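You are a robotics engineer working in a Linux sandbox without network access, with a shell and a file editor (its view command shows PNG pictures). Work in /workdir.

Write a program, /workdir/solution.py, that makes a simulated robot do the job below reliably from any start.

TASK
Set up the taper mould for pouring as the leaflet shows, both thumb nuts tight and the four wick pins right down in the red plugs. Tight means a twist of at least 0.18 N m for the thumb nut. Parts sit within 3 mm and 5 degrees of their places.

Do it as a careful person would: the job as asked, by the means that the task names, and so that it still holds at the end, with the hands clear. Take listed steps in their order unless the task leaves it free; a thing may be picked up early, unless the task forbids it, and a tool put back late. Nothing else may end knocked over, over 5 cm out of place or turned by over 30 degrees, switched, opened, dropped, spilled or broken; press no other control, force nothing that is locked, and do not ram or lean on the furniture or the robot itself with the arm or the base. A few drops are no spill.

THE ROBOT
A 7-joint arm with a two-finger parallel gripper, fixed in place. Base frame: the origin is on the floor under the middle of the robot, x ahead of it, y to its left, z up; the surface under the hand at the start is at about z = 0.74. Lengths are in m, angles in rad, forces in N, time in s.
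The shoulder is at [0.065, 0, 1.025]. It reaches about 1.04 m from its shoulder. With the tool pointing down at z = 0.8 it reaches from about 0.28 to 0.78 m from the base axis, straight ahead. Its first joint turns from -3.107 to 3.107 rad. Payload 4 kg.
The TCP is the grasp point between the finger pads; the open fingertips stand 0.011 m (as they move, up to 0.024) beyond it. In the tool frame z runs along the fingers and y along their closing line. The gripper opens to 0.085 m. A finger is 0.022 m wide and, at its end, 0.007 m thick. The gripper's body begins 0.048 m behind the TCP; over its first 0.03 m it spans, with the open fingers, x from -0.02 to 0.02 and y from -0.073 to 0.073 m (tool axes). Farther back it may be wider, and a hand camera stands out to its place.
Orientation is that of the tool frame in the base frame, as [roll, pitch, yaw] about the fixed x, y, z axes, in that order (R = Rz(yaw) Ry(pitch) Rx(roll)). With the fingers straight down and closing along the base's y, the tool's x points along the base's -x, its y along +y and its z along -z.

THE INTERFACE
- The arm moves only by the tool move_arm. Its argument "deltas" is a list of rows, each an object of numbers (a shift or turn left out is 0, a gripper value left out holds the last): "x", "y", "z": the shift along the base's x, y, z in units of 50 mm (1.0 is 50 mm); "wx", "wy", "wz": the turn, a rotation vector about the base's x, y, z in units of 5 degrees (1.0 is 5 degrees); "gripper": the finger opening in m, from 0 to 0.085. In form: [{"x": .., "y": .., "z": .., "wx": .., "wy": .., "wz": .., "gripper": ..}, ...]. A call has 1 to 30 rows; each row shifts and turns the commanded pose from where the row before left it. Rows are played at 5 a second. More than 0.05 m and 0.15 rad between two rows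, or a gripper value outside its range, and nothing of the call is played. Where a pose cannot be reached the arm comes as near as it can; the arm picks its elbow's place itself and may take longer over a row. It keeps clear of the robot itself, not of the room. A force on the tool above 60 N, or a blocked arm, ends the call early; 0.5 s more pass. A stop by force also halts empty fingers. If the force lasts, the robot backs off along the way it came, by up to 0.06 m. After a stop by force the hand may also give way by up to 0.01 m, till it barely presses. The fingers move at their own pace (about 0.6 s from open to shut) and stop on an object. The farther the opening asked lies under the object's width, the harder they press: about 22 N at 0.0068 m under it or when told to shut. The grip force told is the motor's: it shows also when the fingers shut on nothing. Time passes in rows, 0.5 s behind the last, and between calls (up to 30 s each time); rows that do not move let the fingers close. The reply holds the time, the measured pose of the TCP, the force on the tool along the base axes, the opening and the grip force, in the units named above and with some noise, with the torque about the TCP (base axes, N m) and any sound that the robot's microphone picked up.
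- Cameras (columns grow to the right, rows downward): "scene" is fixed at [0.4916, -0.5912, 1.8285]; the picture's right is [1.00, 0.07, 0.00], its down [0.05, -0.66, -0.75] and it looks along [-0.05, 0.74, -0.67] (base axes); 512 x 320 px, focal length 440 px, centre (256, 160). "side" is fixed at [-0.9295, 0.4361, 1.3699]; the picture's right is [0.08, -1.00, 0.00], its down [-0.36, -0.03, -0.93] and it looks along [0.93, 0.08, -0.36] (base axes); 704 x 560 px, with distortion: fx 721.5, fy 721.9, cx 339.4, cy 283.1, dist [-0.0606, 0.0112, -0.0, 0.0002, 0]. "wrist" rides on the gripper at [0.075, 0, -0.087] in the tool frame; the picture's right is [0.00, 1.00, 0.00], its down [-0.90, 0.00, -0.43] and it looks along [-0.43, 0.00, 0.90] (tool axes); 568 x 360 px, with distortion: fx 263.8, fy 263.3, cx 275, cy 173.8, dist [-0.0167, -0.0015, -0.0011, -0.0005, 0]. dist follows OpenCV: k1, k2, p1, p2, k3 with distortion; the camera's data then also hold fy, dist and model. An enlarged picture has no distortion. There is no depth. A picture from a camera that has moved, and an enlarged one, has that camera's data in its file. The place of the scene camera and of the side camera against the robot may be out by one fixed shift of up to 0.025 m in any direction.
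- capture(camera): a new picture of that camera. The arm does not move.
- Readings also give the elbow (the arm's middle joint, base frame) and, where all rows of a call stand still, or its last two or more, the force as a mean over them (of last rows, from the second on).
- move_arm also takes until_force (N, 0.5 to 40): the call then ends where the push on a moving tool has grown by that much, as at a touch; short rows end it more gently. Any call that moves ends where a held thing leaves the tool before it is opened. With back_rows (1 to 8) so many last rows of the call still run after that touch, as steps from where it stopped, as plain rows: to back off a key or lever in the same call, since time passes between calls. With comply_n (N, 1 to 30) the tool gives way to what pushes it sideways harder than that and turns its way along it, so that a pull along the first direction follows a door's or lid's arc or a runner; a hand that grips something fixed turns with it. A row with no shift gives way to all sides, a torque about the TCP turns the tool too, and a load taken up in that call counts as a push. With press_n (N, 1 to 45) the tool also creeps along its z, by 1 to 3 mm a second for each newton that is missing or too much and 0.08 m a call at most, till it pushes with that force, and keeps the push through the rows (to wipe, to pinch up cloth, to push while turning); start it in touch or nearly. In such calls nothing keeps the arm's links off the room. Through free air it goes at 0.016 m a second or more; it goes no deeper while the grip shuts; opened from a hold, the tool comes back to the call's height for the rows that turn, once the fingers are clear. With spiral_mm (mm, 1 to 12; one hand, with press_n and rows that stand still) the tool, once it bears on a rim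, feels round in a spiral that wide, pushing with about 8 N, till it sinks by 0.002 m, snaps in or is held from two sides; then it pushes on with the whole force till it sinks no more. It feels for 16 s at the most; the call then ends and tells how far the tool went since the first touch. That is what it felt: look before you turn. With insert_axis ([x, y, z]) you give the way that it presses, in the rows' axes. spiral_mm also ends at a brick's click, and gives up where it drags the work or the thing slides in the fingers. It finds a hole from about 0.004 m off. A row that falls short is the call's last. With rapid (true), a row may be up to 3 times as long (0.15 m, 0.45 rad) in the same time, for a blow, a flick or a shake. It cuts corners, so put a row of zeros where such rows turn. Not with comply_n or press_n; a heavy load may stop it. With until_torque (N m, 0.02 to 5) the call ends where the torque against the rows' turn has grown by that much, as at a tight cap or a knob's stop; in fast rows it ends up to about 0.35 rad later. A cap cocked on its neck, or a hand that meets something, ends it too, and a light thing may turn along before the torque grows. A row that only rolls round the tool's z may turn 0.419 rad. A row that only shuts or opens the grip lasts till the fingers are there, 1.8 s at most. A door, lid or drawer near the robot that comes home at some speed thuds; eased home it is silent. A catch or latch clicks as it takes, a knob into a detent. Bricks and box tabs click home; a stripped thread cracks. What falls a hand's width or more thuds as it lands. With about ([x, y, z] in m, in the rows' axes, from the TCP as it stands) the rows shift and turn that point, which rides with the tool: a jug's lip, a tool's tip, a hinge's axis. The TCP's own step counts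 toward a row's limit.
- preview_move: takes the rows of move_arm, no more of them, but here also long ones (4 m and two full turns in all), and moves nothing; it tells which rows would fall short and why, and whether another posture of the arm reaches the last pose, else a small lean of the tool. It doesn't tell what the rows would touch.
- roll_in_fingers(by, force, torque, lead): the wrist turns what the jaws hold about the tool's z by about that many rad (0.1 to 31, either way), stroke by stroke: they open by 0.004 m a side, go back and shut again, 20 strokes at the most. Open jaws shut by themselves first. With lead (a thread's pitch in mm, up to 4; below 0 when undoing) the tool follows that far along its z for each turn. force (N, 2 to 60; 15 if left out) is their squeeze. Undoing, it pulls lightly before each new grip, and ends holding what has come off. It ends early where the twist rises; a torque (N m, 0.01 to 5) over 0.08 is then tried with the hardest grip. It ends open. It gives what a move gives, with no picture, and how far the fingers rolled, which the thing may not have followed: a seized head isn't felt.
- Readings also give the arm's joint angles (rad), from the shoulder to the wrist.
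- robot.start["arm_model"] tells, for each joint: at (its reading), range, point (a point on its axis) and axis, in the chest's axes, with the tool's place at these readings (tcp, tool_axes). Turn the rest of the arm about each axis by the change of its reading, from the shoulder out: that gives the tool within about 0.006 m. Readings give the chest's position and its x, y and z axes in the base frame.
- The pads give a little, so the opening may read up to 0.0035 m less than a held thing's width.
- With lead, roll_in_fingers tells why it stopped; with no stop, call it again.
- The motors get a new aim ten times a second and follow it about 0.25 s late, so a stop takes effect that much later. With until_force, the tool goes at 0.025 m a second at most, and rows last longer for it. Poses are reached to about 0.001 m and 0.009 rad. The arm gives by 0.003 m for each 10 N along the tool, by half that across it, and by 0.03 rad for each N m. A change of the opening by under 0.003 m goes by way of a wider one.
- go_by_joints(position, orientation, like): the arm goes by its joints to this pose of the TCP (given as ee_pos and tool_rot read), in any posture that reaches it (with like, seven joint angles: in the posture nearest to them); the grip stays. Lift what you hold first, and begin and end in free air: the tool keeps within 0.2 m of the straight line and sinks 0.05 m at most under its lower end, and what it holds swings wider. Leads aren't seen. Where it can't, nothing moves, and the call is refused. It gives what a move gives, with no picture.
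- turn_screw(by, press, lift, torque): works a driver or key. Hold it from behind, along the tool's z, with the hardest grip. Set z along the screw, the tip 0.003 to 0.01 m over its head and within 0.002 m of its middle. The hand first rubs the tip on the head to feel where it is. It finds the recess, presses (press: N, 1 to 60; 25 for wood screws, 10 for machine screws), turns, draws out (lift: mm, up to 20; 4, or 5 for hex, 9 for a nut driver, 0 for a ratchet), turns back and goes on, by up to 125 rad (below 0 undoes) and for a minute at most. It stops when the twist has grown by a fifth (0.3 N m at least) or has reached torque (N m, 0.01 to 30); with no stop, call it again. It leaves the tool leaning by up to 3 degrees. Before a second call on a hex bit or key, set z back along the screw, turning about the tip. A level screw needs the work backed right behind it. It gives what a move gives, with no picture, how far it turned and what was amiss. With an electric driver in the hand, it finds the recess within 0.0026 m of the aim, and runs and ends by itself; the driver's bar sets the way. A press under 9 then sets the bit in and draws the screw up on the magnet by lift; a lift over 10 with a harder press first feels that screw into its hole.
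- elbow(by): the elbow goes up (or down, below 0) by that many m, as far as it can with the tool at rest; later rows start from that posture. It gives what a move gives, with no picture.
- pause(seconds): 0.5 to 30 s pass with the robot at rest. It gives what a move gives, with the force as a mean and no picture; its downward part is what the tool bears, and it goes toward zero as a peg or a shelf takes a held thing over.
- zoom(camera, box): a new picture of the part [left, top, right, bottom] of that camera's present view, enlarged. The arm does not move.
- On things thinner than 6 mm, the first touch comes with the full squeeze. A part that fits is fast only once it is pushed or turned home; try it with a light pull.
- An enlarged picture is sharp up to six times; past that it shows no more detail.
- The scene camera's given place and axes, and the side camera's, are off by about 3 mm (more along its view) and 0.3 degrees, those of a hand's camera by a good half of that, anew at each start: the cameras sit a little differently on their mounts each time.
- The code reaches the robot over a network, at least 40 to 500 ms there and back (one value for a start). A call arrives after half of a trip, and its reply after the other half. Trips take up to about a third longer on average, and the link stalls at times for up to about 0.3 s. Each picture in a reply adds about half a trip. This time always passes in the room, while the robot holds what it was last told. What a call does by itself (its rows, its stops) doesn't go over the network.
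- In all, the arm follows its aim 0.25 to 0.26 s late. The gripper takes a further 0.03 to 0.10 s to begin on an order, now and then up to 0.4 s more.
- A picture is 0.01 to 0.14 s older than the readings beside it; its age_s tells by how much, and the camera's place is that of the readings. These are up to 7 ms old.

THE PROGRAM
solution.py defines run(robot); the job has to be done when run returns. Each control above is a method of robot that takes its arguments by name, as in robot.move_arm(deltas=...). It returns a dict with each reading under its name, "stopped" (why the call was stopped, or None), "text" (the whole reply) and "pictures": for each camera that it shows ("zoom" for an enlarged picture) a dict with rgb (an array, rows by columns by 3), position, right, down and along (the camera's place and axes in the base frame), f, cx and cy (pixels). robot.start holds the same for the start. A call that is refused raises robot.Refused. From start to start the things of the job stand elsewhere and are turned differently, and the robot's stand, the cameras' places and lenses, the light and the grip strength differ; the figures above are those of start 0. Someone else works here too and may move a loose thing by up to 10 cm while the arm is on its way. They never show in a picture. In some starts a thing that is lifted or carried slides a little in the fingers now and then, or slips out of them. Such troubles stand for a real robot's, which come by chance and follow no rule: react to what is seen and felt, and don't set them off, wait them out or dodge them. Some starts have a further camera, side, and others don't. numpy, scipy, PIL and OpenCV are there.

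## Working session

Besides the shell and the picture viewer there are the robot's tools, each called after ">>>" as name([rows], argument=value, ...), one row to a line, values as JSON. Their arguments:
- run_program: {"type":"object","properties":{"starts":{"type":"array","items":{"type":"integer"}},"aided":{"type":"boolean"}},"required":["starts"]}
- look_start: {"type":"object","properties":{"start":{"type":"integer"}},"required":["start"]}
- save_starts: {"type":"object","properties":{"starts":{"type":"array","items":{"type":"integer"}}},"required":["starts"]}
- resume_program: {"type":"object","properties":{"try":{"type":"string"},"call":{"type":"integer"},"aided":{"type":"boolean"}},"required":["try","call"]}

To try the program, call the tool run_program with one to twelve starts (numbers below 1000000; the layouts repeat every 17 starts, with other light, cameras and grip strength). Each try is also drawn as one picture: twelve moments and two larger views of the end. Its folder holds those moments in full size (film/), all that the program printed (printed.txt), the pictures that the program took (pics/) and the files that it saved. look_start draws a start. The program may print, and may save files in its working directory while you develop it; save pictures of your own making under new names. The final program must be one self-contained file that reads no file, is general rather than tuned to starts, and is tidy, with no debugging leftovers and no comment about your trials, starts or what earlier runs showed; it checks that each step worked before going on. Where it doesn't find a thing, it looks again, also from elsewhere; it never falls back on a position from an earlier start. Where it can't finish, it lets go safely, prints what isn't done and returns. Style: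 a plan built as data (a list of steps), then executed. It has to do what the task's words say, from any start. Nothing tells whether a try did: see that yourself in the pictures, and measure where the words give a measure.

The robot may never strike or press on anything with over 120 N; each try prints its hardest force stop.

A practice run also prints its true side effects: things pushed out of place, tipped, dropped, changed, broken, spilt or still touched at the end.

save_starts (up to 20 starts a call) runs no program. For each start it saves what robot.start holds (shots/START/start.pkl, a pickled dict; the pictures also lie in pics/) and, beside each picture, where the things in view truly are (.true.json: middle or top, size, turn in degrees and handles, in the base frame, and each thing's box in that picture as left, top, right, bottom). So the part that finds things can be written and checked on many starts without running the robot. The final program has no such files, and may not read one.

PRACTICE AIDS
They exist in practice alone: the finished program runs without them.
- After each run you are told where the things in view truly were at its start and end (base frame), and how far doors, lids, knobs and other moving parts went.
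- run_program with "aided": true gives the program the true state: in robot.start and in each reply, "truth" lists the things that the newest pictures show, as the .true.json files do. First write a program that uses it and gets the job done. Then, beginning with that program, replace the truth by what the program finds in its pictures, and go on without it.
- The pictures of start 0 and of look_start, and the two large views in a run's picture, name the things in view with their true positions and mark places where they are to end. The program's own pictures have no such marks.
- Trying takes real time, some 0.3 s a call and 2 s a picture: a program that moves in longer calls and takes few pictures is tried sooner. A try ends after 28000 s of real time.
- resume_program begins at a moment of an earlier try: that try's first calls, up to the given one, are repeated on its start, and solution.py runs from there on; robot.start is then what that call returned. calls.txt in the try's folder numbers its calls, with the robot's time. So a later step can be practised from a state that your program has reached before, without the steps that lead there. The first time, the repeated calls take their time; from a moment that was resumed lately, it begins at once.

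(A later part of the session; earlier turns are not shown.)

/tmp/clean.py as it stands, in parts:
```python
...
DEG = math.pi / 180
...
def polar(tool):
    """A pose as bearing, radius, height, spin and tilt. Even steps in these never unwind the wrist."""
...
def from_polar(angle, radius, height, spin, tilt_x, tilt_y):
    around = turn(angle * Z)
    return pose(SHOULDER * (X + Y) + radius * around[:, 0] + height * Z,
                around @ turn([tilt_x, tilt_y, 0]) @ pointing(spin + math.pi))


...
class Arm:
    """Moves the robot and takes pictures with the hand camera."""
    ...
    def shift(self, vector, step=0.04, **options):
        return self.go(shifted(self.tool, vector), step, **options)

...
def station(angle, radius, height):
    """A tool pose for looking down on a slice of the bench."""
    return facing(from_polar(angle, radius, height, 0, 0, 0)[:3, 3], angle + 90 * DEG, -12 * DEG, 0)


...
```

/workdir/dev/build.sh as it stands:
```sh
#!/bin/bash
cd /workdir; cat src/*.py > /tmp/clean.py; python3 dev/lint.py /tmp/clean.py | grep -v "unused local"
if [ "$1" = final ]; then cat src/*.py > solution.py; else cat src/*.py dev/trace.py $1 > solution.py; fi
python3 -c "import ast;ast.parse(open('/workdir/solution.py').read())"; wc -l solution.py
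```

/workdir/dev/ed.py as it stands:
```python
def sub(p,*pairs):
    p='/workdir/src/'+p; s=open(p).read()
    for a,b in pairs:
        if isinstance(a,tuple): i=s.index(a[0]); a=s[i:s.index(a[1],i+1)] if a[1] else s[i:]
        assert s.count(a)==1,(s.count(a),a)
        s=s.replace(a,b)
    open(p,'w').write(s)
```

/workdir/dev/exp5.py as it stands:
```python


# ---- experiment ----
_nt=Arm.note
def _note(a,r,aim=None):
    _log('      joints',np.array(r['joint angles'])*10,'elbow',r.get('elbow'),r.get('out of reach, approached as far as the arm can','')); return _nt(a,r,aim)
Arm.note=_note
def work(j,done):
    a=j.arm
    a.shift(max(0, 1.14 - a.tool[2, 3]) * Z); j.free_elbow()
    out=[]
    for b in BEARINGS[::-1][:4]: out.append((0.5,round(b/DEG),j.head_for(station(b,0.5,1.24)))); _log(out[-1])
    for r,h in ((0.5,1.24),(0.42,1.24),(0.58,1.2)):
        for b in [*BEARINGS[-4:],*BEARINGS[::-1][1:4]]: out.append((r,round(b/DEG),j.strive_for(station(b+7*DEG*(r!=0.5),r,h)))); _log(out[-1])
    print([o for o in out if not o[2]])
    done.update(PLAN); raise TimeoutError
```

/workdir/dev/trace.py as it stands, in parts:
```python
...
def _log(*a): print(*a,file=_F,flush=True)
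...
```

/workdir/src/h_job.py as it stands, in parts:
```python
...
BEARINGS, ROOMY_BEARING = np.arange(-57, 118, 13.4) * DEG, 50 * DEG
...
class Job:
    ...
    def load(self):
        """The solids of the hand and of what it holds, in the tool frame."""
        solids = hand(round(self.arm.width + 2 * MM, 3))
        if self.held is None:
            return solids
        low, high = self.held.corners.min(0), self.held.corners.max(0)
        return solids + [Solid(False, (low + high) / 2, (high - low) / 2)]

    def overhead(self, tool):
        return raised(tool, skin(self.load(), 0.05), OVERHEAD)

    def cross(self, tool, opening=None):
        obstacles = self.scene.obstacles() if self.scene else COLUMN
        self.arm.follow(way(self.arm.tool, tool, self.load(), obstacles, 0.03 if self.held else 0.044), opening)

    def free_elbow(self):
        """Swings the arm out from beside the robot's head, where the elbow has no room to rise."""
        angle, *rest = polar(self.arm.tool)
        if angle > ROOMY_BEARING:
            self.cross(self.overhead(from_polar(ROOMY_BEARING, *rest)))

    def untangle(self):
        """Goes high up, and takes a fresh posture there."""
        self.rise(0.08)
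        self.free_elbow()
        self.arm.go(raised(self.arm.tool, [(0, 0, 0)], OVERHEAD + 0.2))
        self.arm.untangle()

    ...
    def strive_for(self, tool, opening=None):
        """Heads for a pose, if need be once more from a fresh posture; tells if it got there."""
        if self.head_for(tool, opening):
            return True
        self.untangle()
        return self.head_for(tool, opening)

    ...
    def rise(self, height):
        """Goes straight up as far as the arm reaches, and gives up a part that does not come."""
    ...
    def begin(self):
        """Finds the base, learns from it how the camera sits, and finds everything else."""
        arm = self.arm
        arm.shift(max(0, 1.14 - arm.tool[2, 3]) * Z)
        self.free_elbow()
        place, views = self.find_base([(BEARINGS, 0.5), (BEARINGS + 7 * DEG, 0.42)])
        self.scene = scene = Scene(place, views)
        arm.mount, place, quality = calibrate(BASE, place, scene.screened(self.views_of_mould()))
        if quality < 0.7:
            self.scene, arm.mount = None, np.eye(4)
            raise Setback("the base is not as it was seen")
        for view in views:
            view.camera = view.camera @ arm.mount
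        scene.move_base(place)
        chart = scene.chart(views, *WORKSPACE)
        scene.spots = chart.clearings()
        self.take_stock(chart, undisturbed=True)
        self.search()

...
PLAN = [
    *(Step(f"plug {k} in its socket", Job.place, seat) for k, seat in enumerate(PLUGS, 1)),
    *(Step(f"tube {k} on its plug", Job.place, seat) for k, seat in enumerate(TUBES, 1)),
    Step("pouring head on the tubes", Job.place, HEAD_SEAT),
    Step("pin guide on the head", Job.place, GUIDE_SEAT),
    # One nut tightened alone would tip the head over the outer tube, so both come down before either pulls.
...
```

```bash
cd /workdir; head -60 runs/036_start164/trace.txt | cut -c1-280; grep -c blocked runs/036_start*/trace.txt; grep -c "would meet" runs/036_start*/trace.txt; cat runs/033_start164/trace.txt | cut -c1-260 | head -40
```

```text
      joints [16.5  1.8 -1.3 15.3  0.2 14.4 13.7] elbow [0.0589, 0.0738, 1.437] 
   #1 t1 move[3]  p [ -10.0  376.0 1096.2] F [-0.4  1.3 -0.2] w85.2 j2 0.2 j3 -0.1 j7 1.4 
      joints [16.4  1.7 -1.3 15.1  0.2 14.6 13.7] elbow [0.06, 0.0696, 1.4414] row 1 (row 1: the arm would meet the robot's body; short by 0.018 m and 0.0 rad)
   #2 t3 move[13]  p [  -9.9  376.0 1096.2] F [ 0.4  0.3 -0.6] w85.2 j2 0.2 j3 -0.1 j7 1.4 
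      joints [16.4  1.7 -1.3 15.1  0.2 14.6 13.7] elbow [0.0613, 0.0696, 1.4367] row 3 (row 3: the arm would meet the robot's body; short by 0.042 m and 0.105 rad)
   #3 t4 move[30]  p [ -11.1  375.7 1096.4] F [ 0.4  0.3  0.1] w85.2 j2 0.2 j3 -0.1 j7 1.4 
      joints [16.5  1.7 -1.3 15.1  0.2 14.6 13.5] elbow [0.062, 0.0705, 1.439] row 3 (row 3: the arm would meet the robot's body; short by 0.006 m and 0.087 rad)
(0.5, 117, np.False_)
   #4 t6 move[30]  p [ -11.4  376.7 1096.2] F [-0.4 -0.1 -0.7] w85.2 j2 0.2 j3 -0.1 j7 1.3 
      joints [16.5  1.8 -1.3 15.1  0.2 14.6 13.5] elbow [0.0591, 0.0706, 1.4375] row 3 (row 3: the arm would meet the robot's body; short by 0.005 m and 0.105 rad)
(0.5, 104, np.False_)
   #5 t7 move[30]  p [ -11.3  376.7 1096.4] F [ 0.2  0.7  0.3] w85.2 j2 0.2 j3 -0.1 j7 1.3 
      joints [16.5  1.7 -1.3 15.1  0.2 14.6 13.3] elbow [0.0591, 0.0706, 1.4375] row 3 (row 3: the arm would meet the robot's body; short by 0.005 m and 0.105 rad)
(0.5, 90, np.False_)
   #6 t9 move[30]  p [ -10.9  377.8 1097.4] F [ 0.9  0.6  0.3] w85.2 j2 0.2 j3 -0.1 j7 1.3 
      joints [16.5  1.8 -1.3 15.0  0.2 14.7 13.2] elbow [0.0614, 0.0742, 1.439] row 3 (row 3: the arm would meet the robot's body; short by 0.006 m and 0.122 rad)
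(0.5, 77, np.False_)
   #7 t10 move[30]  p [ -10.9  377.8 1097.5] F [-1.1  0.2  0.5] w85.2 j2 0.2 j3 -0.1 j7 1.3 
      joints [16.5  1.8 -1.3 15.0  0.2 14.7 13.2] elbow [0.0614, 0.0742, 1.439] row 3 (row 3: the arm would meet the robot's body; short by 0.007 m and 0.122 rad)
   #8 t12 move[7] {'until_force': 20} p [ -10.9  377.8 1097.5] F [ 0.3  0.7 -0.7] w85.2 j2 0.2 j3 -0.1 j7 1.3 
      joints [16.5  1.8 -1.3 15.0  0.2 14.7 13.2] elbow [0.0614, 0.0742, 1.439] row 1 (row 1: the arm would meet the robot's body; short by 0.014 m and 0.0 rad)
   #9 t13 move[13]  p [ -10.9  377.8 1097.5] F [-0.5  0.6  0.7] w85.2 j2 0.2 j3 -0.1 j7 1.3 
      joints [16.5  1.8 -1.3 15.0  0.2 14.7 13.2] elbow [0.0614, 0.0742, 1.439] row 3 (row 3: the arm would meet the robot's body; short by 0.043 m and 0.105 rad)
   #10 t14 move[2]  p [ -10.9  377.8 1097.5] F [ 0.3 -0.3 -0.2] w85.2 j2 0.2 j3 -0.1 j7 1.3 
      joints [16.5  1.8 -1.3 15.0  0.2 14.7 13.2] elbow [0.0614, 0.0742, 1.439] row 1 (row 1: the arm would meet the robot's body; short by 0.017 m and 0.0 rad)
   REFUSED go_by_joints it found no way there; nothing moved
   REFUSED go_by_joints it found no way there; nothing moved
   #11 t17 move[30]  p [ -10.9  377.8 1097.5] F [ 0.4  0.1  1.1] w85.2 j2 0.2 j3 -0.1 j7 1.3 
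      joints [16.5  1.8 -1.3 15.0  0.2 14.7 13.2] elbow [0.0614, 0.0742, 1.439] row 3 (row 3: the arm would meet the robot's body; short by 0.007 m and 0.122 rad)
(0.5, 77, np.False_)
   #12 t19 move[29]  p [ -10.9  377.8 1097.5] F [-1.1  0.9  0.8] w85.2 j2 0.2 j3 -0.1 j7 1.3 
      joints [16.5  1.8 -1.3 15.0  0.2 14.7 13.1] elbow [0.0614, 0.0742, 1.439] row 3 (row 3: the arm would meet the robot's body; short by 0.005 m and 0.122 rad)
   #13 t20 move[7] {'until_force': 20} p [ -10.9  377.8 1097.5] F [-0.1  0.9  0.6] w85.2 j2 0.2 j3 -0.1 j7 1.3 
      joints [16.5  1.8 -1.3 15.0  0.2 14.7 13.1] elbow [0.0614, 0.0742, 1.439] row 1 (row 1: the arm would meet the robot's body; short by 0.014 m and 0.0 rad)
   #14 t21 move[13]  p [ -10.9  377.8 1097.5] F [ 0.2  0.0 -0.1] w85.2 j2 0.2 j3 -0.1 j7 1.3 
      joints [16.5  1.8 -1.3 15.0  0.2 14.7 13.1] elbow [0.0614, 0.0742, 1.439] row 3 (row 3: the arm would meet the robot's body; short by 0.042 m and 0.105 rad)
   #15 t22 move[2]  p [ -10.9  377.8 1097.5] F [-0.3  0.4 -0.5] w85.2 j2 0.2 j3 -0.1 j7 1.3 
      joints [16.5  1.8 -1.3 15.0  0.2 14.7 13.1] elbow [0.0614, 0.0742, 1.439] row 1 (row 1: the arm would meet the robot's body; short by 0.016 m and 0.0 rad)
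   REFUSED go_by_joints it found no way there; nothing moved
   REFUSED go_by_joints it found no way there; nothing moved
   #16 t25 move[29]  p [ -10.9  377.8 1097.5] F [ 0.1  0.4 -0.2] w85.2 j2 0.2 j3 -0.1 j7 1.3 
      joints [16.5  1.8 -1.3 15.0  0.2 14.7 13.1] elbow [0.0614, 0.0742, 1.439] row 3 (row 3: the arm would meet the robot's body; short by 0.005 m and 0.122 rad)
(0.5, 90, np.False_)
   #17 t27 move[30]  p [ -10.9  377.8 1097.5] F [ 0.0 -0.4  0.0] w85.2 j2 0.2 j3 -0.1 j7 1.3 
      joints [16.5  1.8 -1.3 15.0  0.2 14.7 13.1] elbow [0.0614, 0.0742, 1.439] row 3 (row 3: the arm would meet the robot's body; short by 0.005 m and 0.122 rad)
   #18 t28 move[7] {'until_force': 20} p [ -10.9  377.8 1097.5] F [ 0.1  0.2 -0.2] w85.2 j2 0.2 j3 -0.1 j7 1.3 
      joints [16.5  1.8 -1.3 15.0  0.2 14.7 13.1] elbow [0.0614, 0.0742, 1.439] row 1 (row 1: the arm would meet the robot's body; short by 0.013 m and 0.0 rad)
   #19 t29 move[13]  p [ -10.9  377.8 1097.5] F [ 0.2  0.0 -0.1] w85.2 j2 0.2 j3 -0.1 j7 1.3 
      joints [16.5  1.8 -1.3 15.0  0.2 14.7 13.1] elbow [0.0614, 0.0742, 1.439] row 3 (row 3: the arm would meet the robot's body; short by 0.042 m and 0.105 rad)
   #20 t30 move[2]  p [ -10.9  377.8 1097.5] F [-0.9  0.0 -0.1] w85.2 j2 0.2 j3 -0.1 j7 1.3 
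      joints [16.5  1.8 -1.3 15.0  0.2 14.7 13.1] elbow [0.0614, 0.0742, 1.439] row 1 (row 1: the arm would meet the robot's body; short by 0.016 m and 0.0 rad)
   REFUSED go_by_joints it found no way there; nothing moved
   REFUSED go_by_joints it found no way there; nothing moved
   #21 t33 move[30]  p [ -10.9  377.8 1097.5] F [ 0.1  1.2 -0.4] w85.2 j2 0.2 j3 -0.1 j7 1.3 
      joints [16.5  1.8 -1.3 15.0  0.2 14.7 13.1] elbow [0.0614, 0.0742, 1.439] row 3 (row 3: the arm would meet the robot's body; short by 0.005 m and 0.122 rad)
(0.5, 104, np.False_)
   #22 t35 move[30]  p [ -10.9  377.8 1097.5] F [-0.3 -0.7  0.0] w85.2 j2 0.2 j3 -0.1 j7 1.3 
      joints [16.5  1.8 -1.3 15.0  0.2 14.7 13.1] elbow [0.0614, 0.0742, 1.439] row 3 (row 3: the arm would meet the robot's body; short by 0.007 m and 0.105 rad)
   #23 t36 move[7] {'until_force': 20} p [ -10.9  377.8 1097.5] F [ 0.3 -0.1 -0.4] w85.2 j2 0.2 j3 -0.1 j7 1.3 
      joints [16.5  1.8 -1.3 15.0  0.2 14.7 13.1] elbow [0.0614, 0.0742, 1.439] row 1 (row 1: the arm would meet the robot's body; short by 0.013 m and 0.0 rad)
runs/036_start1003/trace.txt:0
runs/036_start14/trace.txt:0
runs/036_start164/trace.txt:0
runs/036_start7/trace.txt:0
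runs/036_start1003/trace.txt:1
runs/036_start14/trace.txt:1
runs/036_start164/trace.txt:111
runs/036_start7/trace.txt:1
      joints [16.5  1.8 -1.3 15.3  0.2 14.4 13.7] elbow [0.0589, 0.0738, 1.437] aim None [] []
   #1 t1 move[6]  p [ -16.7  410.8 1086.1] F [-0.4  1.4 -0.2] w85.2 j2 0.3 j3 -0.1 j7 1.4 
      joints [16.5  2.6 -1.4 14.3  0.4 14.6 13.6] elbow [0.057, 0.1066, 1.4334] aim [ -42.7  550.5 1080.0] ["out of reach, approached as far as the arm can: row 2 (row 2: the arm would meet the robot's body; short by 0.035 m and 0.0 rad)"] ['out of reach, appr
   #2 t2 move[12]  p [ -16.6  410.4 1086.2] F [ 0.4  0.3 -0.6] w85.2 j2 0.3 j3 -0.1 j7 1.4 stopped in row 1: the arm was blocked (arm near the robot's body); the commanded pose is now the measured one
      joints [16.5  2.6 -1.4 14.3  0.4 14.6 13.5] elbow [0.0583, 0.1056, 1.4297] aim [ -42.7  550.5 1080.0] [] []
   #3 t7 move[18]  p [  339.2   484.1  1079.6] F [ 0.4  0.3  0.1] w85.2 j2 0.6 j3 0.4 j7 0.1 
      joints [12.1  6.3  3.9  8.8 -2.3 16.6  1.3] elbow [0.156, 0.2325, 1.361] aim [  340.0   485.0  1080.0] [] []
   #4 t10 move[9]  p [  545.5   280.6  1080.1] F [-0.5 -0.1 -0.7] w85.2 j2 0.6 j3 0.5 j7 0.2 
      joints [ 7.4  6.5  5.2  8.8 -3.0 16.8  1.8] elbow [0.2531, 0.1666, 1.3565] aim [  545.0   280.0  1080.0] [] []
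   #5 t12 move[9]  p [ 620.7   -0.1 1080.5] F [-0.6 -0.3 -0.8] w85.2 j2 0.7 j3 0.6 j7 0.2 
      joints [ 2.5  6.6  6.2  8.8 -3.6 16.9  2.1] elbow [0.3136, 0.056, 1.3545] aim [  620.0     0.0  1080.0] [] []
   #6 t15 move[9]  p [ 544.6 -280.0 1079.4] F [ 0.3  0.5  0.4] w85.2 j2 0.7 j3 0.8 j7 0.3 
      joints [-2.1  6.8  7.6  8.9 -4.5 17.0  2.6] elbow [0.3194, -0.0636, 1.3491] aim [ 545.0 -280.0 1080.0] [] []
   #7 t23 move[30]  p [ 573.1 -296.0 1475.4] F [ 0.0 -0.1 -0.6] w85.2 j2 1.0 j3 -1.1 j7 0.6 
      joints [-10.0  10.2 -10.5  13.2   8.2 -17.7   5.7] elbow [0.2433, -0.3052, 1.2508] aim [ 572.6 -296.2 1476.7] [] []
   #8 t25 move[6]  p [ 434.5 -216.7 1450.2] F [ 0.3  0.0  1.2] w85.2 j2 1.2 j3 -1.4 j7 0.8 
      joints [-10.7  11.8 -13.6  13.3  14.3 -19.7   8.0] elbow [0.2382, -0.3426, 1.1921] aim [ 435.6 -217.0 1451.6] [] []
   #9 t30 move[18]  p [  401.9   266.9  1451.0] F [ 0.3 -0.6  0.2] w85.2 j2 1.3 j3 -1.6 j7 0.8 
      joints [  1.2  13.1 -15.8  13.1  16.2 -18.0   8.0] elbow [0.4599, 0.0357, 1.139] aim [  401.2   266.1  1450.2] [] []
```

```bash
cd /workdir; python3 - <<'E'
import sys; sys.path.insert(0,'dev')
from ed import sub
sub('h_job.py',("""        arm.shift(max(0, 1.14 - arm.tool[2, 3]) * Z)
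        self.free_elbow()
""","""        self.free_elbow()
        arm.shift(max(0, 1.14 - arm.tool[2, 3]) * Z)
"""),
('''        """Swings the arm out from beside the robot's head, where the elbow has no room to rise."""
        angle, *rest = polar(self.arm.tool)
        if angle > ROOMY_BEARING:
            self.cross(self.overhead(from_polar(ROOMY_BEARING, *rest)))
''','''        """Stretches the arm out from under the robot's head, where the elbow has no room to rise."""
        for sink in (0, 0.06, 0.15):
            angle, _, height, *attitude = polar(self.arm.tool)
            if angle > ROOMY_BEARING + 10 * DEG:
                self.cross(self.overhead(from_polar(ROOMY_BEARING, 0.55, height - sink, *attitude)))
'''))
E
sed -i 's/    a.shift(max(0, 1.14 - a.tool\[2, 3\]) \* Z); j.free_elbow()/    j.free_elbow(); a.shift(max(0, 1.14 - a.tool[2, 3]) * Z)/' dev/exp5.py; dev/build.sh dev/exp5.py
python3 - <<'E'
import json,glob,numpy as np
for k in range(17):
    T=json.load(open(glob.glob(f'/workdir/shots/{k}/pics/*scene.true.json')[0]))
    T=T if isinstance(T,list) else T.get('things',T)
    P=np.array([t['centre'] for t in T if 'centre' in t]); b=np.degrees(np.arctan2(P[:,1],P[:,0]-0.06))
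    print(k,b.min().round(),b.max().round(),len(P))
print([n for n in range(2000,2120) if n%17 in (11,14)], [n for n in range(2000,2060) if n%17 in (0,7)])
E
```

```text
2236 solution.py
0 13.0 95.0 16
1 -25.0 48.0 16
2 -23.0 54.0 16
3 -32.0 49.0 16
4 23.0 87.0 16
5 -23.0 55.0 16
6 -36.0 55.0 16
7 12.0 89.0 16
8 -30.0 48.0 16
9 16.0 91.0 16
10 -41.0 40.0 16
11 31.0 102.0 16
12 -25.0 54.0 16
13 -33.0 58.0 16
14 22.0 94.0 16
15 -32.0 59.0 16
16 -24.0 60.0 16
[2000, 2003, 2017, 2020, 2034, 2037, 2051, 2054, 2068, 2071, 2085, 2088, 2102, 2105, 2119] [2006, 2013, 2023, 2030, 2040, 2047, 2057]
```

>>> save_starts(starts=[2000,2017,2034,2051,2068,2085,2102,2119,2003,2020,2037,2054,2071,2088,2006,2023,2040,2013,2030,2047])

```text
shots/2000: start.pkl, pics/000_scene.true.json, pics/000_wrist.true.json, pics/000_side.true.json
shots/2017: start.pkl, pics/000_scene.true.json, pics/000_wrist.true.json, pics/000_side.true.json
shots/2034: start.pkl, pics/000_scene.true.json, pics/000_wrist.true.json, pics/000_side.true.json
shots/2051: start.pkl, pics/000_scene.true.json, pics/000_wrist.true.json, pics/000_side.true.json
shots/2068: start.pkl, pics/000_scene.true.json, pics/000_wrist.true.json, pics/000_side.true.json
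shots/2085: start.pkl, pics/000_scene.true.json, pics/000_wrist.true.json, pics/000_side.true.json
shots/2102: start.pkl, pics/000_scene.true.json, pics/000_wrist.true.json, pics/000_side.true.json
shots/2119: start.pkl, pics/000_scene.true.json, pics/000_wrist.true.json, pics/000_side.true.json
shots/2003: start.pkl, pics/000_scene.true.json, pics/000_wrist.true.json, pics/000_side.true.json
shots/2020: start.pkl, pics/000_scene.true.json, pics/000_wrist.true.json, pics/000_side.true.json
shots/2037: start.pkl, pics/000_scene.true.json, pics/000_wrist.true.json, pics/000_side.true.json
shots/2054: start.pkl, pics/000_scene.true.json, pics/000_wrist.true.json, pics/000_side.true.json
shots/2071: start.pkl, pics/000_scene.true.json, pics/000_wrist.true.json, pics/000_side.true.json
shots/2088: start.pkl, pics/000_scene.true.json, pics/000_wrist.true.json, pics/000_side.true.json
shots/2006: start.pkl, pics/000_scene.true.json, pics/000_wrist.true.json, pics/000_side.true.json
shots/2023: start.pkl, pics/000_scene.true.json, pics/000_wrist.true.json, pics/000_side.true.json
shots/2040: start.pkl, pics/000_scene.true.json, pics/000_wrist.true.json, pics/000_side.true.json
shots/2013: start.pkl, pics/000_scene.true.json, pics/000_wrist.true.json, pics/000_side.true.json
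shots/2030: start.pkl, pics/000_scene.true.json, pics/000_wrist.true.json, pics/000_side.true.json
shots/2047: start.pkl, pics/000_scene.true.json, pics/000_wrist.true.json, pics/000_side.true.json
```

```bash
cd /workdir; python3 - <<'E'
import pickle,glob,re,numpy as np
for f in sorted(glob.glob('shots/2???/start.pkl'),key=lambda s:int(s.split('/')[1])):
    s=pickle.load(open(f,'rb')); p=np.array(s['ee_pos'])
    print(f.split('/')[1],p.round(3),round(np.degrees(np.arctan2(p[1],p[0]-0.06))),round(np.hypot(p[1],p[0]-0.06),2),np.round(s['elbow'],2))
E
```

```text
2000 [-0.017  0.376  1.1  ] 102 0.38 [0.06 0.07 1.44]
2003 [0.034 0.375 1.074] 94 0.38 [0.06 0.07 1.44]
2006 [0.361 0.337 1.054] 48 0.45 [0.16 0.1  1.42]
2013 [0.449 0.098 1.042] 14 0.4 [ 0.21 -0.09  1.41]
2017 [-0.122  0.356  1.112] 117 0.4 [0.1  0.14 1.42]
2020 [0.096 0.364 1.104] 84 0.37 [0.07 0.05 1.44]
2023 [0.396 0.185 1.104] 29 0.38 [ 0.15 -0.01  1.44]
2030 [0.134 0.352 1.096] 78 0.36 [0.07 0.04 1.44]
2034 [0.436 0.324 1.055] 41 0.5 [0.21 0.11 1.4 ]
2037 [0.402 0.178 1.109] 28 0.39 [ 0.15 -0.01  1.44]
2040 [0.097 0.449 1.026] 85 0.45 [0.08 0.15 1.42]
2047 [0.398 0.149 1.02 ] 24 0.37 [ 0.16 -0.03  1.43]
2051 [0.361 0.285 1.021] 43 0.41 [0.16 0.07 1.43]
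2054 [-0.038  0.374  1.055] 105 0.39 [0.08 0.09 1.43]
2068 [0.104 0.448 1.031] 84 0.45 [0.08 0.14 1.42]
2071 [0.489 0.164 1.115] 21 0.46 [ 0.23 -0.01  1.41]
2085 [-0.106  0.421  1.085] 112 0.45 [0.07 0.16 1.41]
2088 [-0.073  0.442  1.052] 107 0.46 [0.06 0.17 1.41]
2102 [0.247 0.388 1.015] 64 0.43 [0.12 0.12 1.43]
2119 [-0.141  0.349  1.09 ] 120 0.4 [0.12 0.18 1.4 ]
```

```bash
cd /workdir; cat > dev/exp5.py <<'E'


# ---- experiment ----
_nt=Arm.note
def _note(a,r,aim=None):
    _log('      joints',np.array(r['joint angles'])*10,'elbow',r.get('elbow'),r.get('out of reach, approached as far as the arm can','')); return _nt(a,r,aim)
Arm.note=_note
def work(j,done):
    a=j.arm
    j.free_elbow(); print('escape calls',_N[0],polar(a.tool)[:3]*[1/DEG,100,100]); a.shift(max(0, 1.14 - a.tool[2, 3]) * Z)
    out=[]
    for b in BEARINGS[::-1][:5]: out.append((round(b/DEG),bool(j.strive_for(station(b,0.5,1.24))),_N[0])); _log(out[-1])
    print(out)
    done.update(PLAN); raise TimeoutError
E
dev/build.sh dev/exp5.py
```

```text
2234 solution.py
```

>>> run_program(starts=[164,2000,2003,2017,2054,2085,2119,2020], aided=true)

```text
start 164: the program ran to its end; ended at 34 s after 11 calls; force stops 0; side effects: none; picture: runs/038_start164/film.png
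truly, at the start (base frame, m): mould base middle [0.217, 0.504, 0.817], turned 44.0 degrees; tip plug middle [0.031, 0.807, 0.752], turned 116.0 degrees; tip plug middle [-0.087, 0.674, 0.752], turned 77.0 degrees; tip plug middle [0.054, 0.586, 0.752], turned -28.0 degrees; tip plug middle [0.111, 0.557, 0.752], turned -168.0 degrees; mould tube middle [0.235, 0.634, 0.785], turned 91.0 degrees; mould tube middle [0.058, 0.689, 0.785], turned -156.0 degrees; mould tube middle [0.397, 0.507, 0.785], turned -14.0 degrees; mould tube middle [-0.024, 0.757, 0.785], turned -27.0 degrees; pouring head middle [0.172, 0.801, 0.752], turned -43.0 degrees; pin guide middle [0.568, 0.402, 0.756], turned -45.0 degrees; wick pin middle [0.452, 0.4, 0.812], turned -44.0 degrees; wick pin middle [0.487, 0.365, 0.812], turned -44.0 degrees; wick pin middle [0.521, 0.33, 0.812], turned -44.0 degrees; wick pin middle [0.556, 0.295, 0.812], turned -44.0 degrees; thumb nut middle [0.315, 0.365, 0.747], turned -17.0 degrees
truly, at the end (base frame, m): mould base middle [0.217, 0.504, 0.817], turned 44.0 degrees; tip plug middle [0.031, 0.807, 0.752], turned 116.0 degrees; tip plug middle [-0.087, 0.674, 0.752], turned 77.0 degrees; tip plug middle [0.054, 0.586, 0.752], turned -28.0 degrees; tip plug middle [0.111, 0.557, 0.752], turned -168.0 degrees; mould tube middle [0.235, 0.634, 0.785], turned 91.0 degrees; mould tube middle [0.058, 0.689, 0.785], turned -156.0 degrees; mould tube middle [0.397, 0.507, 0.785], turned -14.0 degrees; mould tube middle [-0.024, 0.757, 0.785], turned -27.0 degrees; pouring head middle [0.172, 0.801, 0.752], turned -43.0 degrees; pin guide middle [0.568, 0.402, 0.756], turned -45.0 degrees; wick pin middle [0.452, 0.4, 0.812], turned -44.0 degrees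; wick pin middle [0.487, 0.365, 0.812], turned -44.0 degrees; wick pin middle [0.521, 0.33, 0.812], turned -44.0 degrees; wick pin middle [0.556, 0.295, 0.812], turned -44.0 degrees; thumb nut middle [0.315, 0.365, 0.747], turned -17.0 degrees
escape calls 1 [  49.9   55.0  108.8]
[(117, True, 5), (104, True, 7), (90, True, 9), (77, True, 10), (64, True, 11)]
TIME CAP
calls 11 real 21 cpu 1

start 2000: the program ran to its end; ended at 33 s after 12 calls; force stops 0; side effects: none; picture: runs/038_start2000/film.png
truly, at the start (base frame, m): mould base middle [0.217, 0.504, 0.817], turned 44.0 degrees; tip plug middle [0.031, 0.807, 0.752], turned 116.0 degrees; tip plug middle [-0.087, 0.674, 0.752], turned 77.0 degrees; tip plug middle [0.054, 0.586, 0.752], turned -28.0 degrees; tip plug middle [0.111, 0.557, 0.752], turned -168.0 degrees; mould tube middle [0.235, 0.634, 0.785], turned 91.0 degrees; mould tube middle [0.058, 0.689, 0.785], turned -156.0 degrees; mould tube middle [0.397, 0.507, 0.785], turned -14.0 degrees; mould tube middle [-0.024, 0.757, 0.785], turned -27.0 degrees; pouring head middle [0.172, 0.801, 0.752], turned -43.0 degrees; pin guide middle [0.568, 0.402, 0.756], turned -45.0 degrees; wick pin middle [0.452, 0.4, 0.812], turned -44.0 degrees; wick pin middle [0.487, 0.365, 0.812], turned -44.0 degrees; wick pin middle [0.521, 0.33, 0.812], turned -44.0 degrees; wick pin middle [0.556, 0.295, 0.812], turned -44.0 degrees; thumb nut middle [0.315, 0.365, 0.747], turned -17.0 degrees
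truly, at the end (base frame, m): mould base middle [0.217, 0.504, 0.817], turned 44.0 degrees; tip plug middle [0.031, 0.807, 0.752], turned 116.0 degrees; tip plug middle [-0.087, 0.674, 0.752], turned 77.0 degrees; tip plug middle [0.054, 0.586, 0.752], turned -28.0 degrees; tip plug middle [0.111, 0.557, 0.752], turned -168.0 degrees; mould tube middle [0.235, 0.634, 0.785], turned 91.0 degrees; mould tube middle [0.058, 0.689, 0.785], turned -156.0 degrees; mould tube middle [0.397, 0.507, 0.785], turned -14.0 degrees; mould tube middle [-0.024, 0.757, 0.785], turned -27.0 degrees; pouring head middle [0.172, 0.801, 0.752], turned -43.0 degrees; pin guide middle [0.568, 0.402, 0.756], turned -45.0 degrees; wick pin middle [0.452, 0.4, 0.812], turned -44.0 degrees; wick pin middle [0.487, 0.365, 0.812], turned -44.0 degrees; wick pin middle [0.521, 0.33, 0.812], turned -44.0 degrees; wick pin middle [0.556, 0.295, 0.812], turned -44.0 degrees; thumb nut middle [0.315, 0.365, 0.747], turned -17.0 degrees
escape calls 2 [  49.8   54.9  104.2]
[(117, True, 6), (104, True, 8), (90, True, 10), (77, True, 11), (64, True, 12)]
TIME CAP
calls 12 real 21 cpu 1

start 2003: the program ran to its end; ended at 36 s after 12 calls; force stops 0; side effects: none; picture: runs/038_start2003/film.png
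truly, at the start (base frame, m): mould base middle [0.32, 0.371, 0.817], turned -136.0 degrees; tip plug middle [0.051, 0.829, 0.752], turned -7.0 degrees; tip plug middle [0.049, 0.623, 0.752], turned -66.0 degrees; tip plug middle [0.124, 0.549, 0.752], turned 77.0 degrees; tip plug middle [0.218, 0.527, 0.752], turned -131.0 degrees; mould tube middle [0.016, 0.582, 0.785], turned -48.0 degrees; mould tube middle [0.319, 0.568, 0.785], turned 56.0 degrees; mould tube middle [0.151, 0.738, 0.795], turned -156.0 degrees; mould tube middle [0.104, 0.656, 0.785], turned 122.0 degrees; pouring head middle [0.207, 0.766, 0.752], turned -43.0 degrees; pin guide middle [0.657, 0.317, 0.756], turned -46.0 degrees; wick pin middle [0.514, 0.336, 0.812], turned -46.0 degrees; wick pin middle [0.548, 0.3, 0.812], turned -46.0 degrees; wick pin middle [0.58, 0.263, 0.812], turned -46.0 degrees; wick pin middle [0.615, 0.227, 0.812], turned -46.0 degrees; thumb nut middle [0.427, 0.207, 0.747], turned -72.0 degrees
truly, at the end (base frame, m): mould base middle [0.32, 0.371, 0.817], turned -136.0 degrees; tip plug middle [0.051, 0.829, 0.752], turned -7.0 degrees; tip plug middle [0.049, 0.623, 0.752], turned -66.0 degrees; tip plug middle [0.124, 0.549, 0.752], turned 77.0 degrees; tip plug middle [0.218, 0.527, 0.752], turned -131.0 degrees; mould tube middle [0.016, 0.582, 0.785], turned -48.0 degrees; mould tube middle [0.319, 0.568, 0.785], turned 56.0 degrees; mould tube middle [0.151, 0.738, 0.795], turned -156.0 degrees; mould tube middle [0.104, 0.656, 0.785], turned 122.0 degrees; pouring head middle [0.207, 0.766, 0.752], turned -43.0 degrees; pin guide middle [0.657, 0.317, 0.756], turned -46.0 degrees; wick pin middle [0.514, 0.336, 0.812], turned -46.0 degrees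; wick pin middle [0.548, 0.3, 0.812], turned -46.0 degrees; wick pin middle [0.58, 0.263, 0.812], turned -46.0 degrees; wick pin middle [0.615, 0.227, 0.812], turned -46.0 degrees; thumb nut middle [0.427, 0.207, 0.747], turned -72.0 degrees
escape calls 1 [  50.1   55.0  107.5]
[(117, True, 5), (104, True, 7), (90, True, 9), (77, True, 11), (64, True, 12)]
TIME CAP
calls 12 real 23 cpu 1

start 2017: the program ran to its end; ended at 30 s after 12 calls; force stops 0; side effects: none; picture: runs/038_start2017/film.png
truly, at the start (base frame, m): mould base middle [0.217, 0.504, 0.817], turned 44.0 degrees; tip plug middle [0.031, 0.807, 0.752], turned 116.0 degrees; tip plug middle [-0.087, 0.674, 0.752], turned 77.0 degrees; tip plug middle [0.054, 0.586, 0.752], turned -28.0 degrees; tip plug middle [0.111, 0.557, 0.752], turned -168.0 degrees; mould tube middle [0.235, 0.634, 0.785], turned 91.0 degrees; mould tube middle [0.058, 0.689, 0.785], turned -156.0 degrees; mould tube middle [0.397, 0.507, 0.785], turned -14.0 degrees; mould tube middle [-0.024, 0.757, 0.785], turned -27.0 degrees; pouring head middle [0.172, 0.801, 0.752], turned -43.0 degrees; pin guide middle [0.568, 0.402, 0.756], turned -45.0 degrees; wick pin middle [0.452, 0.4, 0.812], turned -44.0 degrees; wick pin middle [0.487, 0.365, 0.812], turned -44.0 degrees; wick pin middle [0.521, 0.33, 0.812], turned -44.0 degrees; wick pin middle [0.556, 0.295, 0.812], turned -44.0 degrees; thumb nut middle [0.315, 0.365, 0.747], turned -17.0 degrees
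truly, at the end (base frame, m): mould base middle [0.217, 0.504, 0.817], turned 44.0 degrees; tip plug middle [0.031, 0.807, 0.752], turned 116.0 degrees; tip plug middle [-0.087, 0.674, 0.752], turned 77.0 degrees; tip plug middle [0.054, 0.586, 0.752], turned -28.0 degrees; tip plug middle [0.111, 0.557, 0.752], turned -168.0 degrees; mould tube middle [0.235, 0.634, 0.785], turned 91.0 degrees; mould tube middle [0.058, 0.689, 0.785], turned -156.0 degrees; mould tube middle [0.397, 0.507, 0.785], turned -14.0 degrees; mould tube middle [-0.024, 0.757, 0.785], turned -27.0 degrees; pouring head middle [0.172, 0.801, 0.752], turned -43.0 degrees; pin guide middle [0.568, 0.402, 0.756], turned -45.0 degrees; wick pin middle [0.452, 0.4, 0.812], turned -44.0 degrees; wick pin middle [0.487, 0.365, 0.812], turned -44.0 degrees; wick pin middle [0.521, 0.33, 0.812], turned -44.0 degrees; wick pin middle [0.556, 0.295, 0.812], turned -44.0 degrees; thumb nut middle [0.315, 0.365, 0.747], turned -17.0 degrees
escape calls 1 [  50.0   55.1  111.1]
[(117, True, 5), (104, True, 7), (90, True, 9), (77, True, 11), (64, True, 12)]
TIME CAP
calls 12 real 18 cpu 1

start 2054: the program ran to its end; ended at 33 s after 13 calls; force stops 0; side effects: none; picture: runs/038_start2054/film.png
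truly, at the start (base frame, m): mould base middle [0.32, 0.371, 0.817], turned -136.0 degrees; tip plug middle [0.051, 0.829, 0.752], turned -7.0 degrees; tip plug middle [0.049, 0.623, 0.752], turned -66.0 degrees; tip plug middle [0.124, 0.549, 0.752], turned 77.0 degrees; tip plug middle [0.218, 0.527, 0.752], turned -131.0 degrees; mould tube middle [0.016, 0.582, 0.785], turned -48.0 degrees; mould tube middle [0.319, 0.568, 0.785], turned 56.0 degrees; mould tube middle [0.151, 0.738, 0.795], turned -156.0 degrees; mould tube middle [0.104, 0.656, 0.785], turned 122.0 degrees; pouring head middle [0.207, 0.766, 0.752], turned -43.0 degrees; pin guide middle [0.657, 0.317, 0.756], turned -46.0 degrees; wick pin middle [0.514, 0.336, 0.812], turned -46.0 degrees; wick pin middle [0.548, 0.3, 0.812], turned -46.0 degrees; wick pin middle [0.58, 0.263, 0.812], turned -46.0 degrees; wick pin middle [0.615, 0.227, 0.812], turned -46.0 degrees; thumb nut middle [0.427, 0.207, 0.747], turned -72.0 degrees
truly, at the end (base frame, m): mould base middle [0.32, 0.371, 0.817], turned -136.0 degrees; tip plug middle [0.051, 0.829, 0.752], turned -7.0 degrees; tip plug middle [0.049, 0.623, 0.752], turned -66.0 degrees; tip plug middle [0.124, 0.549, 0.752], turned 77.0 degrees; tip plug middle [0.218, 0.527, 0.752], turned -131.0 degrees; mould tube middle [0.016, 0.582, 0.785], turned -48.0 degrees; mould tube middle [0.319, 0.568, 0.785], turned 56.0 degrees; mould tube middle [0.151, 0.738, 0.795], turned -156.0 degrees; mould tube middle [0.104, 0.656, 0.785], turned 122.0 degrees; pouring head middle [0.207, 0.766, 0.752], turned -43.0 degrees; pin guide middle [0.657, 0.317, 0.756], turned -46.0 degrees; wick pin middle [0.514, 0.336, 0.812], turned -46.0 degrees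; wick pin middle [0.548, 0.3, 0.812], turned -46.0 degrees; wick pin middle [0.58, 0.263, 0.812], turned -46.0 degrees; wick pin middle [0.615, 0.227, 0.812], turned -46.0 degrees; thumb nut middle [0.427, 0.207, 0.747], turned -72.0 degrees
escape calls 1 [  50.2   55.0  105.7]
[(117, True, 5), (104, True, 7), (90, True, 9), (77, True, 11), (64, True, 13)]
TIME CAP
calls 13 real 22 cpu 1

start 2085: the program ran to its end; ended at 30 s after 12 calls; force stops 0; side effects: none; picture: runs/038_start2085/film.png
truly, at the start (base frame, m): mould base middle [0.217, 0.504, 0.817], turned 44.0 degrees; tip plug middle [0.031, 0.807, 0.752], turned 116.0 degrees; tip plug middle [-0.087, 0.674, 0.752], turned 77.0 degrees; tip plug middle [0.054, 0.586, 0.752], turned -28.0 degrees; tip plug middle [0.111, 0.557, 0.752], turned -168.0 degrees; mould tube middle [0.235, 0.633, 0.785], turned 91.0 degrees; mould tube middle [0.058, 0.689, 0.785], turned -156.0 degrees; mould tube middle [0.398, 0.507, 0.785], turned -14.0 degrees; mould tube middle [-0.024, 0.757, 0.785], turned -27.0 degrees; pouring head middle [0.172, 0.801, 0.752], turned -43.0 degrees; pin guide middle [0.568, 0.402, 0.756], turned -45.0 degrees; wick pin middle [0.452, 0.4, 0.812], turned -44.0 degrees; wick pin middle [0.488, 0.365, 0.812], turned -44.0 degrees; wick pin middle [0.521, 0.33, 0.812], turned -44.0 degrees; wick pin middle [0.556, 0.295, 0.812], turned -44.0 degrees; thumb nut middle [0.316, 0.365, 0.747], turned -17.0 degrees
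truly, at the end (base frame, m): mould base middle [0.217, 0.504, 0.817], turned 44.0 degrees; tip plug middle [0.031, 0.807, 0.752], turned 116.0 degrees; tip plug middle [-0.087, 0.674, 0.752], turned 77.0 degrees; tip plug middle [0.054, 0.586, 0.752], turned -28.0 degrees; tip plug middle [0.111, 0.557, 0.752], turned -168.0 degrees; mould tube middle [0.235, 0.633, 0.785], turned 91.0 degrees; mould tube middle [0.058, 0.689, 0.785], turned -156.0 degrees; mould tube middle [0.398, 0.507, 0.785], turned -14.0 degrees; mould tube middle [-0.024, 0.757, 0.785], turned -27.0 degrees; pouring head middle [0.172, 0.801, 0.752], turned -43.0 degrees; pin guide middle [0.568, 0.402, 0.756], turned -45.0 degrees; wick pin middle [0.452, 0.4, 0.812], turned -44.0 degrees; wick pin middle [0.488, 0.365, 0.812], turned -44.0 degrees; wick pin middle [0.521, 0.33, 0.812], turned -44.0 degrees; wick pin middle [0.556, 0.295, 0.812], turned -44.0 degrees; thumb nut middle [0.316, 0.365, 0.747], turned -17.0 degrees
escape calls 1 [  50.0   54.9  108.5]
[(117, True, 5), (104, True, 7), (90, True, 9), (77, True, 11), (64, True, 12)]
TIME CAP
calls 12 real 19 cpu 1

start 2119: the program ran to its end; ended at 29 s after 12 calls; force stops 0; side effects: none; picture: runs/038_start2119/film.png
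truly, at the start (base frame, m): mould base middle [0.217, 0.504, 0.817], turned 44.0 degrees; tip plug middle [0.031, 0.807, 0.752], turned 116.0 degrees; tip plug middle [-0.087, 0.674, 0.752], turned 77.0 degrees; tip plug middle [0.054, 0.586, 0.752], turned -28.0 degrees; tip plug middle [0.111, 0.557, 0.752], turned -168.0 degrees; mould tube middle [0.235, 0.634, 0.785], turned 91.0 degrees; mould tube middle [0.058, 0.689, 0.785], turned -156.0 degrees; mould tube middle [0.397, 0.507, 0.785], turned -14.0 degrees; mould tube middle [-0.024, 0.757, 0.785], turned -27.0 degrees; pouring head middle [0.172, 0.801, 0.752], turned -43.0 degrees; pin guide middle [0.568, 0.402, 0.756], turned -45.0 degrees; wick pin middle [0.452, 0.4, 0.812], turned -44.0 degrees; wick pin middle [0.487, 0.365, 0.812], turned -44.0 degrees; wick pin middle [0.521, 0.33, 0.812], turned -44.0 degrees; wick pin middle [0.556, 0.295, 0.812], turned -44.0 degrees; thumb nut middle [0.315, 0.365, 0.747], turned -17.0 degrees
truly, at the end (base frame, m): mould base middle [0.217, 0.504, 0.817], turned 44.0 degrees; tip plug middle [0.031, 0.807, 0.752], turned 116.0 degrees; tip plug middle [-0.087, 0.674, 0.752], turned 77.0 degrees; tip plug middle [0.054, 0.586, 0.752], turned -28.0 degrees; tip plug middle [0.111, 0.557, 0.752], turned -168.0 degrees; mould tube middle [0.235, 0.634, 0.785], turned 91.0 degrees; mould tube middle [0.058, 0.689, 0.785], turned -156.0 degrees; mould tube middle [0.397, 0.507, 0.785], turned -14.0 degrees; mould tube middle [-0.024, 0.757, 0.785], turned -27.0 degrees; pouring head middle [0.172, 0.801, 0.752], turned -43.0 degrees; pin guide middle [0.568, 0.402, 0.756], turned -45.0 degrees; wick pin middle [0.452, 0.4, 0.812], turned -44.0 degrees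; wick pin middle [0.487, 0.365, 0.812], turned -44.0 degrees; wick pin middle [0.521, 0.33, 0.812], turned -44.0 degrees; wick pin middle [0.556, 0.295, 0.812], turned -44.0 degrees; thumb nut middle [0.315, 0.365, 0.747], turned -17.0 degrees
escape calls 1 [  50.0   55.1  108.8]
[(117, True, 5), (104, True, 7), (90, True, 9), (77, True, 11), (64, True, 12)]
TIME CAP
calls 12 real 19 cpu 1

start 2020: the program ran to its end; ended at 31 s after 12 calls; force stops 0; side effects: none; picture: runs/038_start2020/film.png
truly, at the start (base frame, m): mould base middle [0.32, 0.371, 0.817], turned -136.0 degrees; tip plug middle [0.051, 0.829, 0.752], turned -7.0 degrees; tip plug middle [0.049, 0.623, 0.752], turned -66.0 degrees; tip plug middle [0.124, 0.549, 0.752], turned 77.0 degrees; tip plug middle [0.218, 0.527, 0.752], turned -131.0 degrees; mould tube middle [0.016, 0.582, 0.785], turned -48.0 degrees; mould tube middle [0.319, 0.568, 0.785], turned 56.0 degrees; mould tube middle [0.151, 0.738, 0.795], turned -156.0 degrees; mould tube middle [0.104, 0.656, 0.785], turned 122.0 degrees; pouring head middle [0.207, 0.766, 0.752], turned -43.0 degrees; pin guide middle [0.657, 0.317, 0.756], turned -46.0 degrees; wick pin middle [0.514, 0.336, 0.812], turned -46.0 degrees; wick pin middle [0.548, 0.3, 0.812], turned -46.0 degrees; wick pin middle [0.58, 0.263, 0.812], turned -46.0 degrees; wick pin middle [0.615, 0.227, 0.812], turned -46.0 degrees; thumb nut middle [0.427, 0.207, 0.747], turned -72.0 degrees
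truly, at the end (base frame, m): mould base middle [0.32, 0.371, 0.817], turned -136.0 degrees; tip plug middle [0.051, 0.829, 0.752], turned -7.0 degrees; tip plug middle [0.049, 0.623, 0.752], turned -66.0 degrees; tip plug middle [0.124, 0.549, 0.752], turned 77.0 degrees; tip plug middle [0.218, 0.527, 0.752], turned -131.0 degrees; mould tube middle [0.016, 0.582, 0.785], turned -48.0 degrees; mould tube middle [0.319, 0.568, 0.785], turned 56.0 degrees; mould tube middle [0.151, 0.738, 0.795], turned -156.0 degrees; mould tube middle [0.104, 0.656, 0.785], turned 122.0 degrees; pouring head middle [0.207, 0.766, 0.752], turned -43.0 degrees; pin guide middle [0.657, 0.317, 0.756], turned -46.0 degrees; wick pin middle [0.514, 0.336, 0.812], turned -46.0 degrees; wick pin middle [0.548, 0.3, 0.812], turned -46.0 degrees; wick pin middle [0.58, 0.263, 0.812], turned -46.0 degrees; wick pin middle [0.615, 0.227, 0.812], turned -46.0 degrees; thumb nut middle [0.427, 0.207, 0.747], turned -72.0 degrees
escape calls 1 [  49.9   55.1  110.5]
[(117, True, 5), (104, True, 7), (90, True, 9), (77, True, 11), (64, True, 12)]
TIME CAP
calls 12 real 20 cpu 1
```

```bash
cd /workdir; head -8 runs/038_start2000/trace.txt | cut -c1-250; head -4 runs/038_start164/trace.txt | cut -c1-250; python3 - <<'E'
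import pickle,glob,numpy as np
out={}
for f in sorted(glob.glob('runs/*/scene.pkl')):
    try: W=pickle.load(open(f,'rb'))
    except Exception as e: continue
    fx=np.array(W.get('fixtures',[]))
    if fx.ndim==2 and len(fx): out[int(f.split('start')[1].split('/')[0])%17]=round(fx[:,2].max(),3)
print(out)
E
grep -n "def fixtures" -A28 src/d_finder.py
```

```text
      joints [16.5  1.8 -1.5 14.9  0.3 14.8 13.5] elbow [0.0586, 0.073, 1.4384] 
   #1 t1 move[17]  p [ -14.6  377.4 1099.9] F [ 0.3 -0.3  0.0] w85.3 j2 0.2 j3 -0.1 j7 1.3 
      joints [16.5  1.8 -1.4 14.9  0.3 14.8 13.4] elbow [0.0581, 0.0723, 1.438] row 3 (row 3: the arm would meet the robot's body; short by 0.031 m and 0.07 rad)
   #2 t5 move[17]  p [  414.3   419.5  1042.4] F [-0.3  0.9  0.0] w85.3 j2 0.6 j3 0.2 j7 1.5 
      joints [ 9.9  5.9  2.4 10.5 -1.3 15.1 14.6] elbow [0.194, 0.1967, 1.3723] 
   #3 t7 move[4]  p [  414.4   417.7  1138.6] F [-0.5  0.6  0.8] w85.3 j2 0.6 j3 0.2 j7 1.4 
      joints [ 9.5  6.2  2.2  7.0 -1.3 18.3 14.4] elbow [0.2064, 0.1944, 1.3695] 
   #4 t16 move[30]  p [-103.6  486.8 1136.1] F [ 0.3 -0.3  0.1] w85.3 j2 0.6 j3 -0.6 j7 -1.3 
      joints [16.5  1.8 -1.3 15.3  0.2 14.4 13.7] elbow [0.0589, 0.0738, 1.437] 
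   #1 t4 move[17]  p [  414.4   421.2  1087.6] F [ 0.2  0.2 -0.2] w85.2 j2 0.6 j3 0.2 j7 1.5 
      joints [ 9.7  6.0  2.3  9.0 -1.3 16.6 14.8] elbow [0.1986, 0.1925, 1.3711] 
   #2 t6 move[3]  p [  413.2   420.8  1140.4] F [-0.8 -0.7  0.3] w85.2 j2 0.6 j3 0.2 j7 1.5 
{1: np.float64(0.775), 2: np.float64(0.775), 3: np.float64(0.775), 4: np.float64(0.775), 5: np.float64(0.775), 9: np.float64(0.775), 11: np.float64(0.775), 12: np.float64(0.775), 13: np.float64(0.775), 14: np.float64(0.775), 15: np.float64(0.775), 16: np.float64(0.775), 6: np.float64(0.775), 7: np.float64(0.775), 8: np.float64(0.775), 10: np.float64(0.775), 0: np.float64(0.775)}
161:    def fixtures(self, known):
162-        """Points on the beech racks and rests, with the known ones that the chart doesn't show.
163-
164-        The wide ones stand high, the slim ones low.
165-        """
166-        inside = ((known[:, :2] > self.low + 0.02) & (known[:, :2] < self.low + self.span - 0.02)).all(1)
167-        hidden = known[~inside | (sum(view.shows(known) for view in self.views) < 3)]
168-        cell = 4 * MM
169-        points, beech = self.points(BENCH, cell), self.share("beech", BENCH + 15 * MM, cell) > 0.6
170-        beech = ndimage.binary_opening(beech) & (ndimage.uniform_filter(self.share("wood", BENCH, cell), 40) > 0.3)
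171-        wide = ndimage.binary_opening(ndimage.binary_closing(beech, iterations=3), np.ones((6, 6)))
172-        return np.vstack([hidden, points[beech] + 10 * MM * Z, *(points[wide] + z * MM * Z for z in (23, 36))])
173-
174-    def clearings(self):
175-        """Points on the bench with bare wood round them."""
176-        cell = 5 * MM
177-        points, bare = self.points(BENCH, cell), self.share("wood", BENCH, cell) > 0.6
178-        room = ndimage.distance_transform_edt(bare) * cell
179-        return [point for point in points[::4, ::4][room[::4, ::4] > 0.02] if within(self.bench, point) > 0.02]
180-
181-    def patches(self, sign, floor, taken):
182-        """The scores and frames of the places on a floor where a sign's patch shows, away from some points."""
183-        length, width, _ = sign.patch.half
184-        cell = np.clip(min(width / 3, sign.wall / 2.5), 1.3 * MM, 5 * MM)
185-        share = self.share(sign.colour, BENCH + (floor + sign.height) * MM, cell)
186-        if sign.bulk:
187-            core = ndimage.distance_transform_edt(ndimage.uniform_filter(share, 5) > 0.3) * cell > sign.bulk / 2
188-            share *= ndimage.distance_transform_edt(~core) * cell < 0.7 * sign.bulk
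189-        margin = np.clip(width / 2, 3 * MM, 8 * MM)
```

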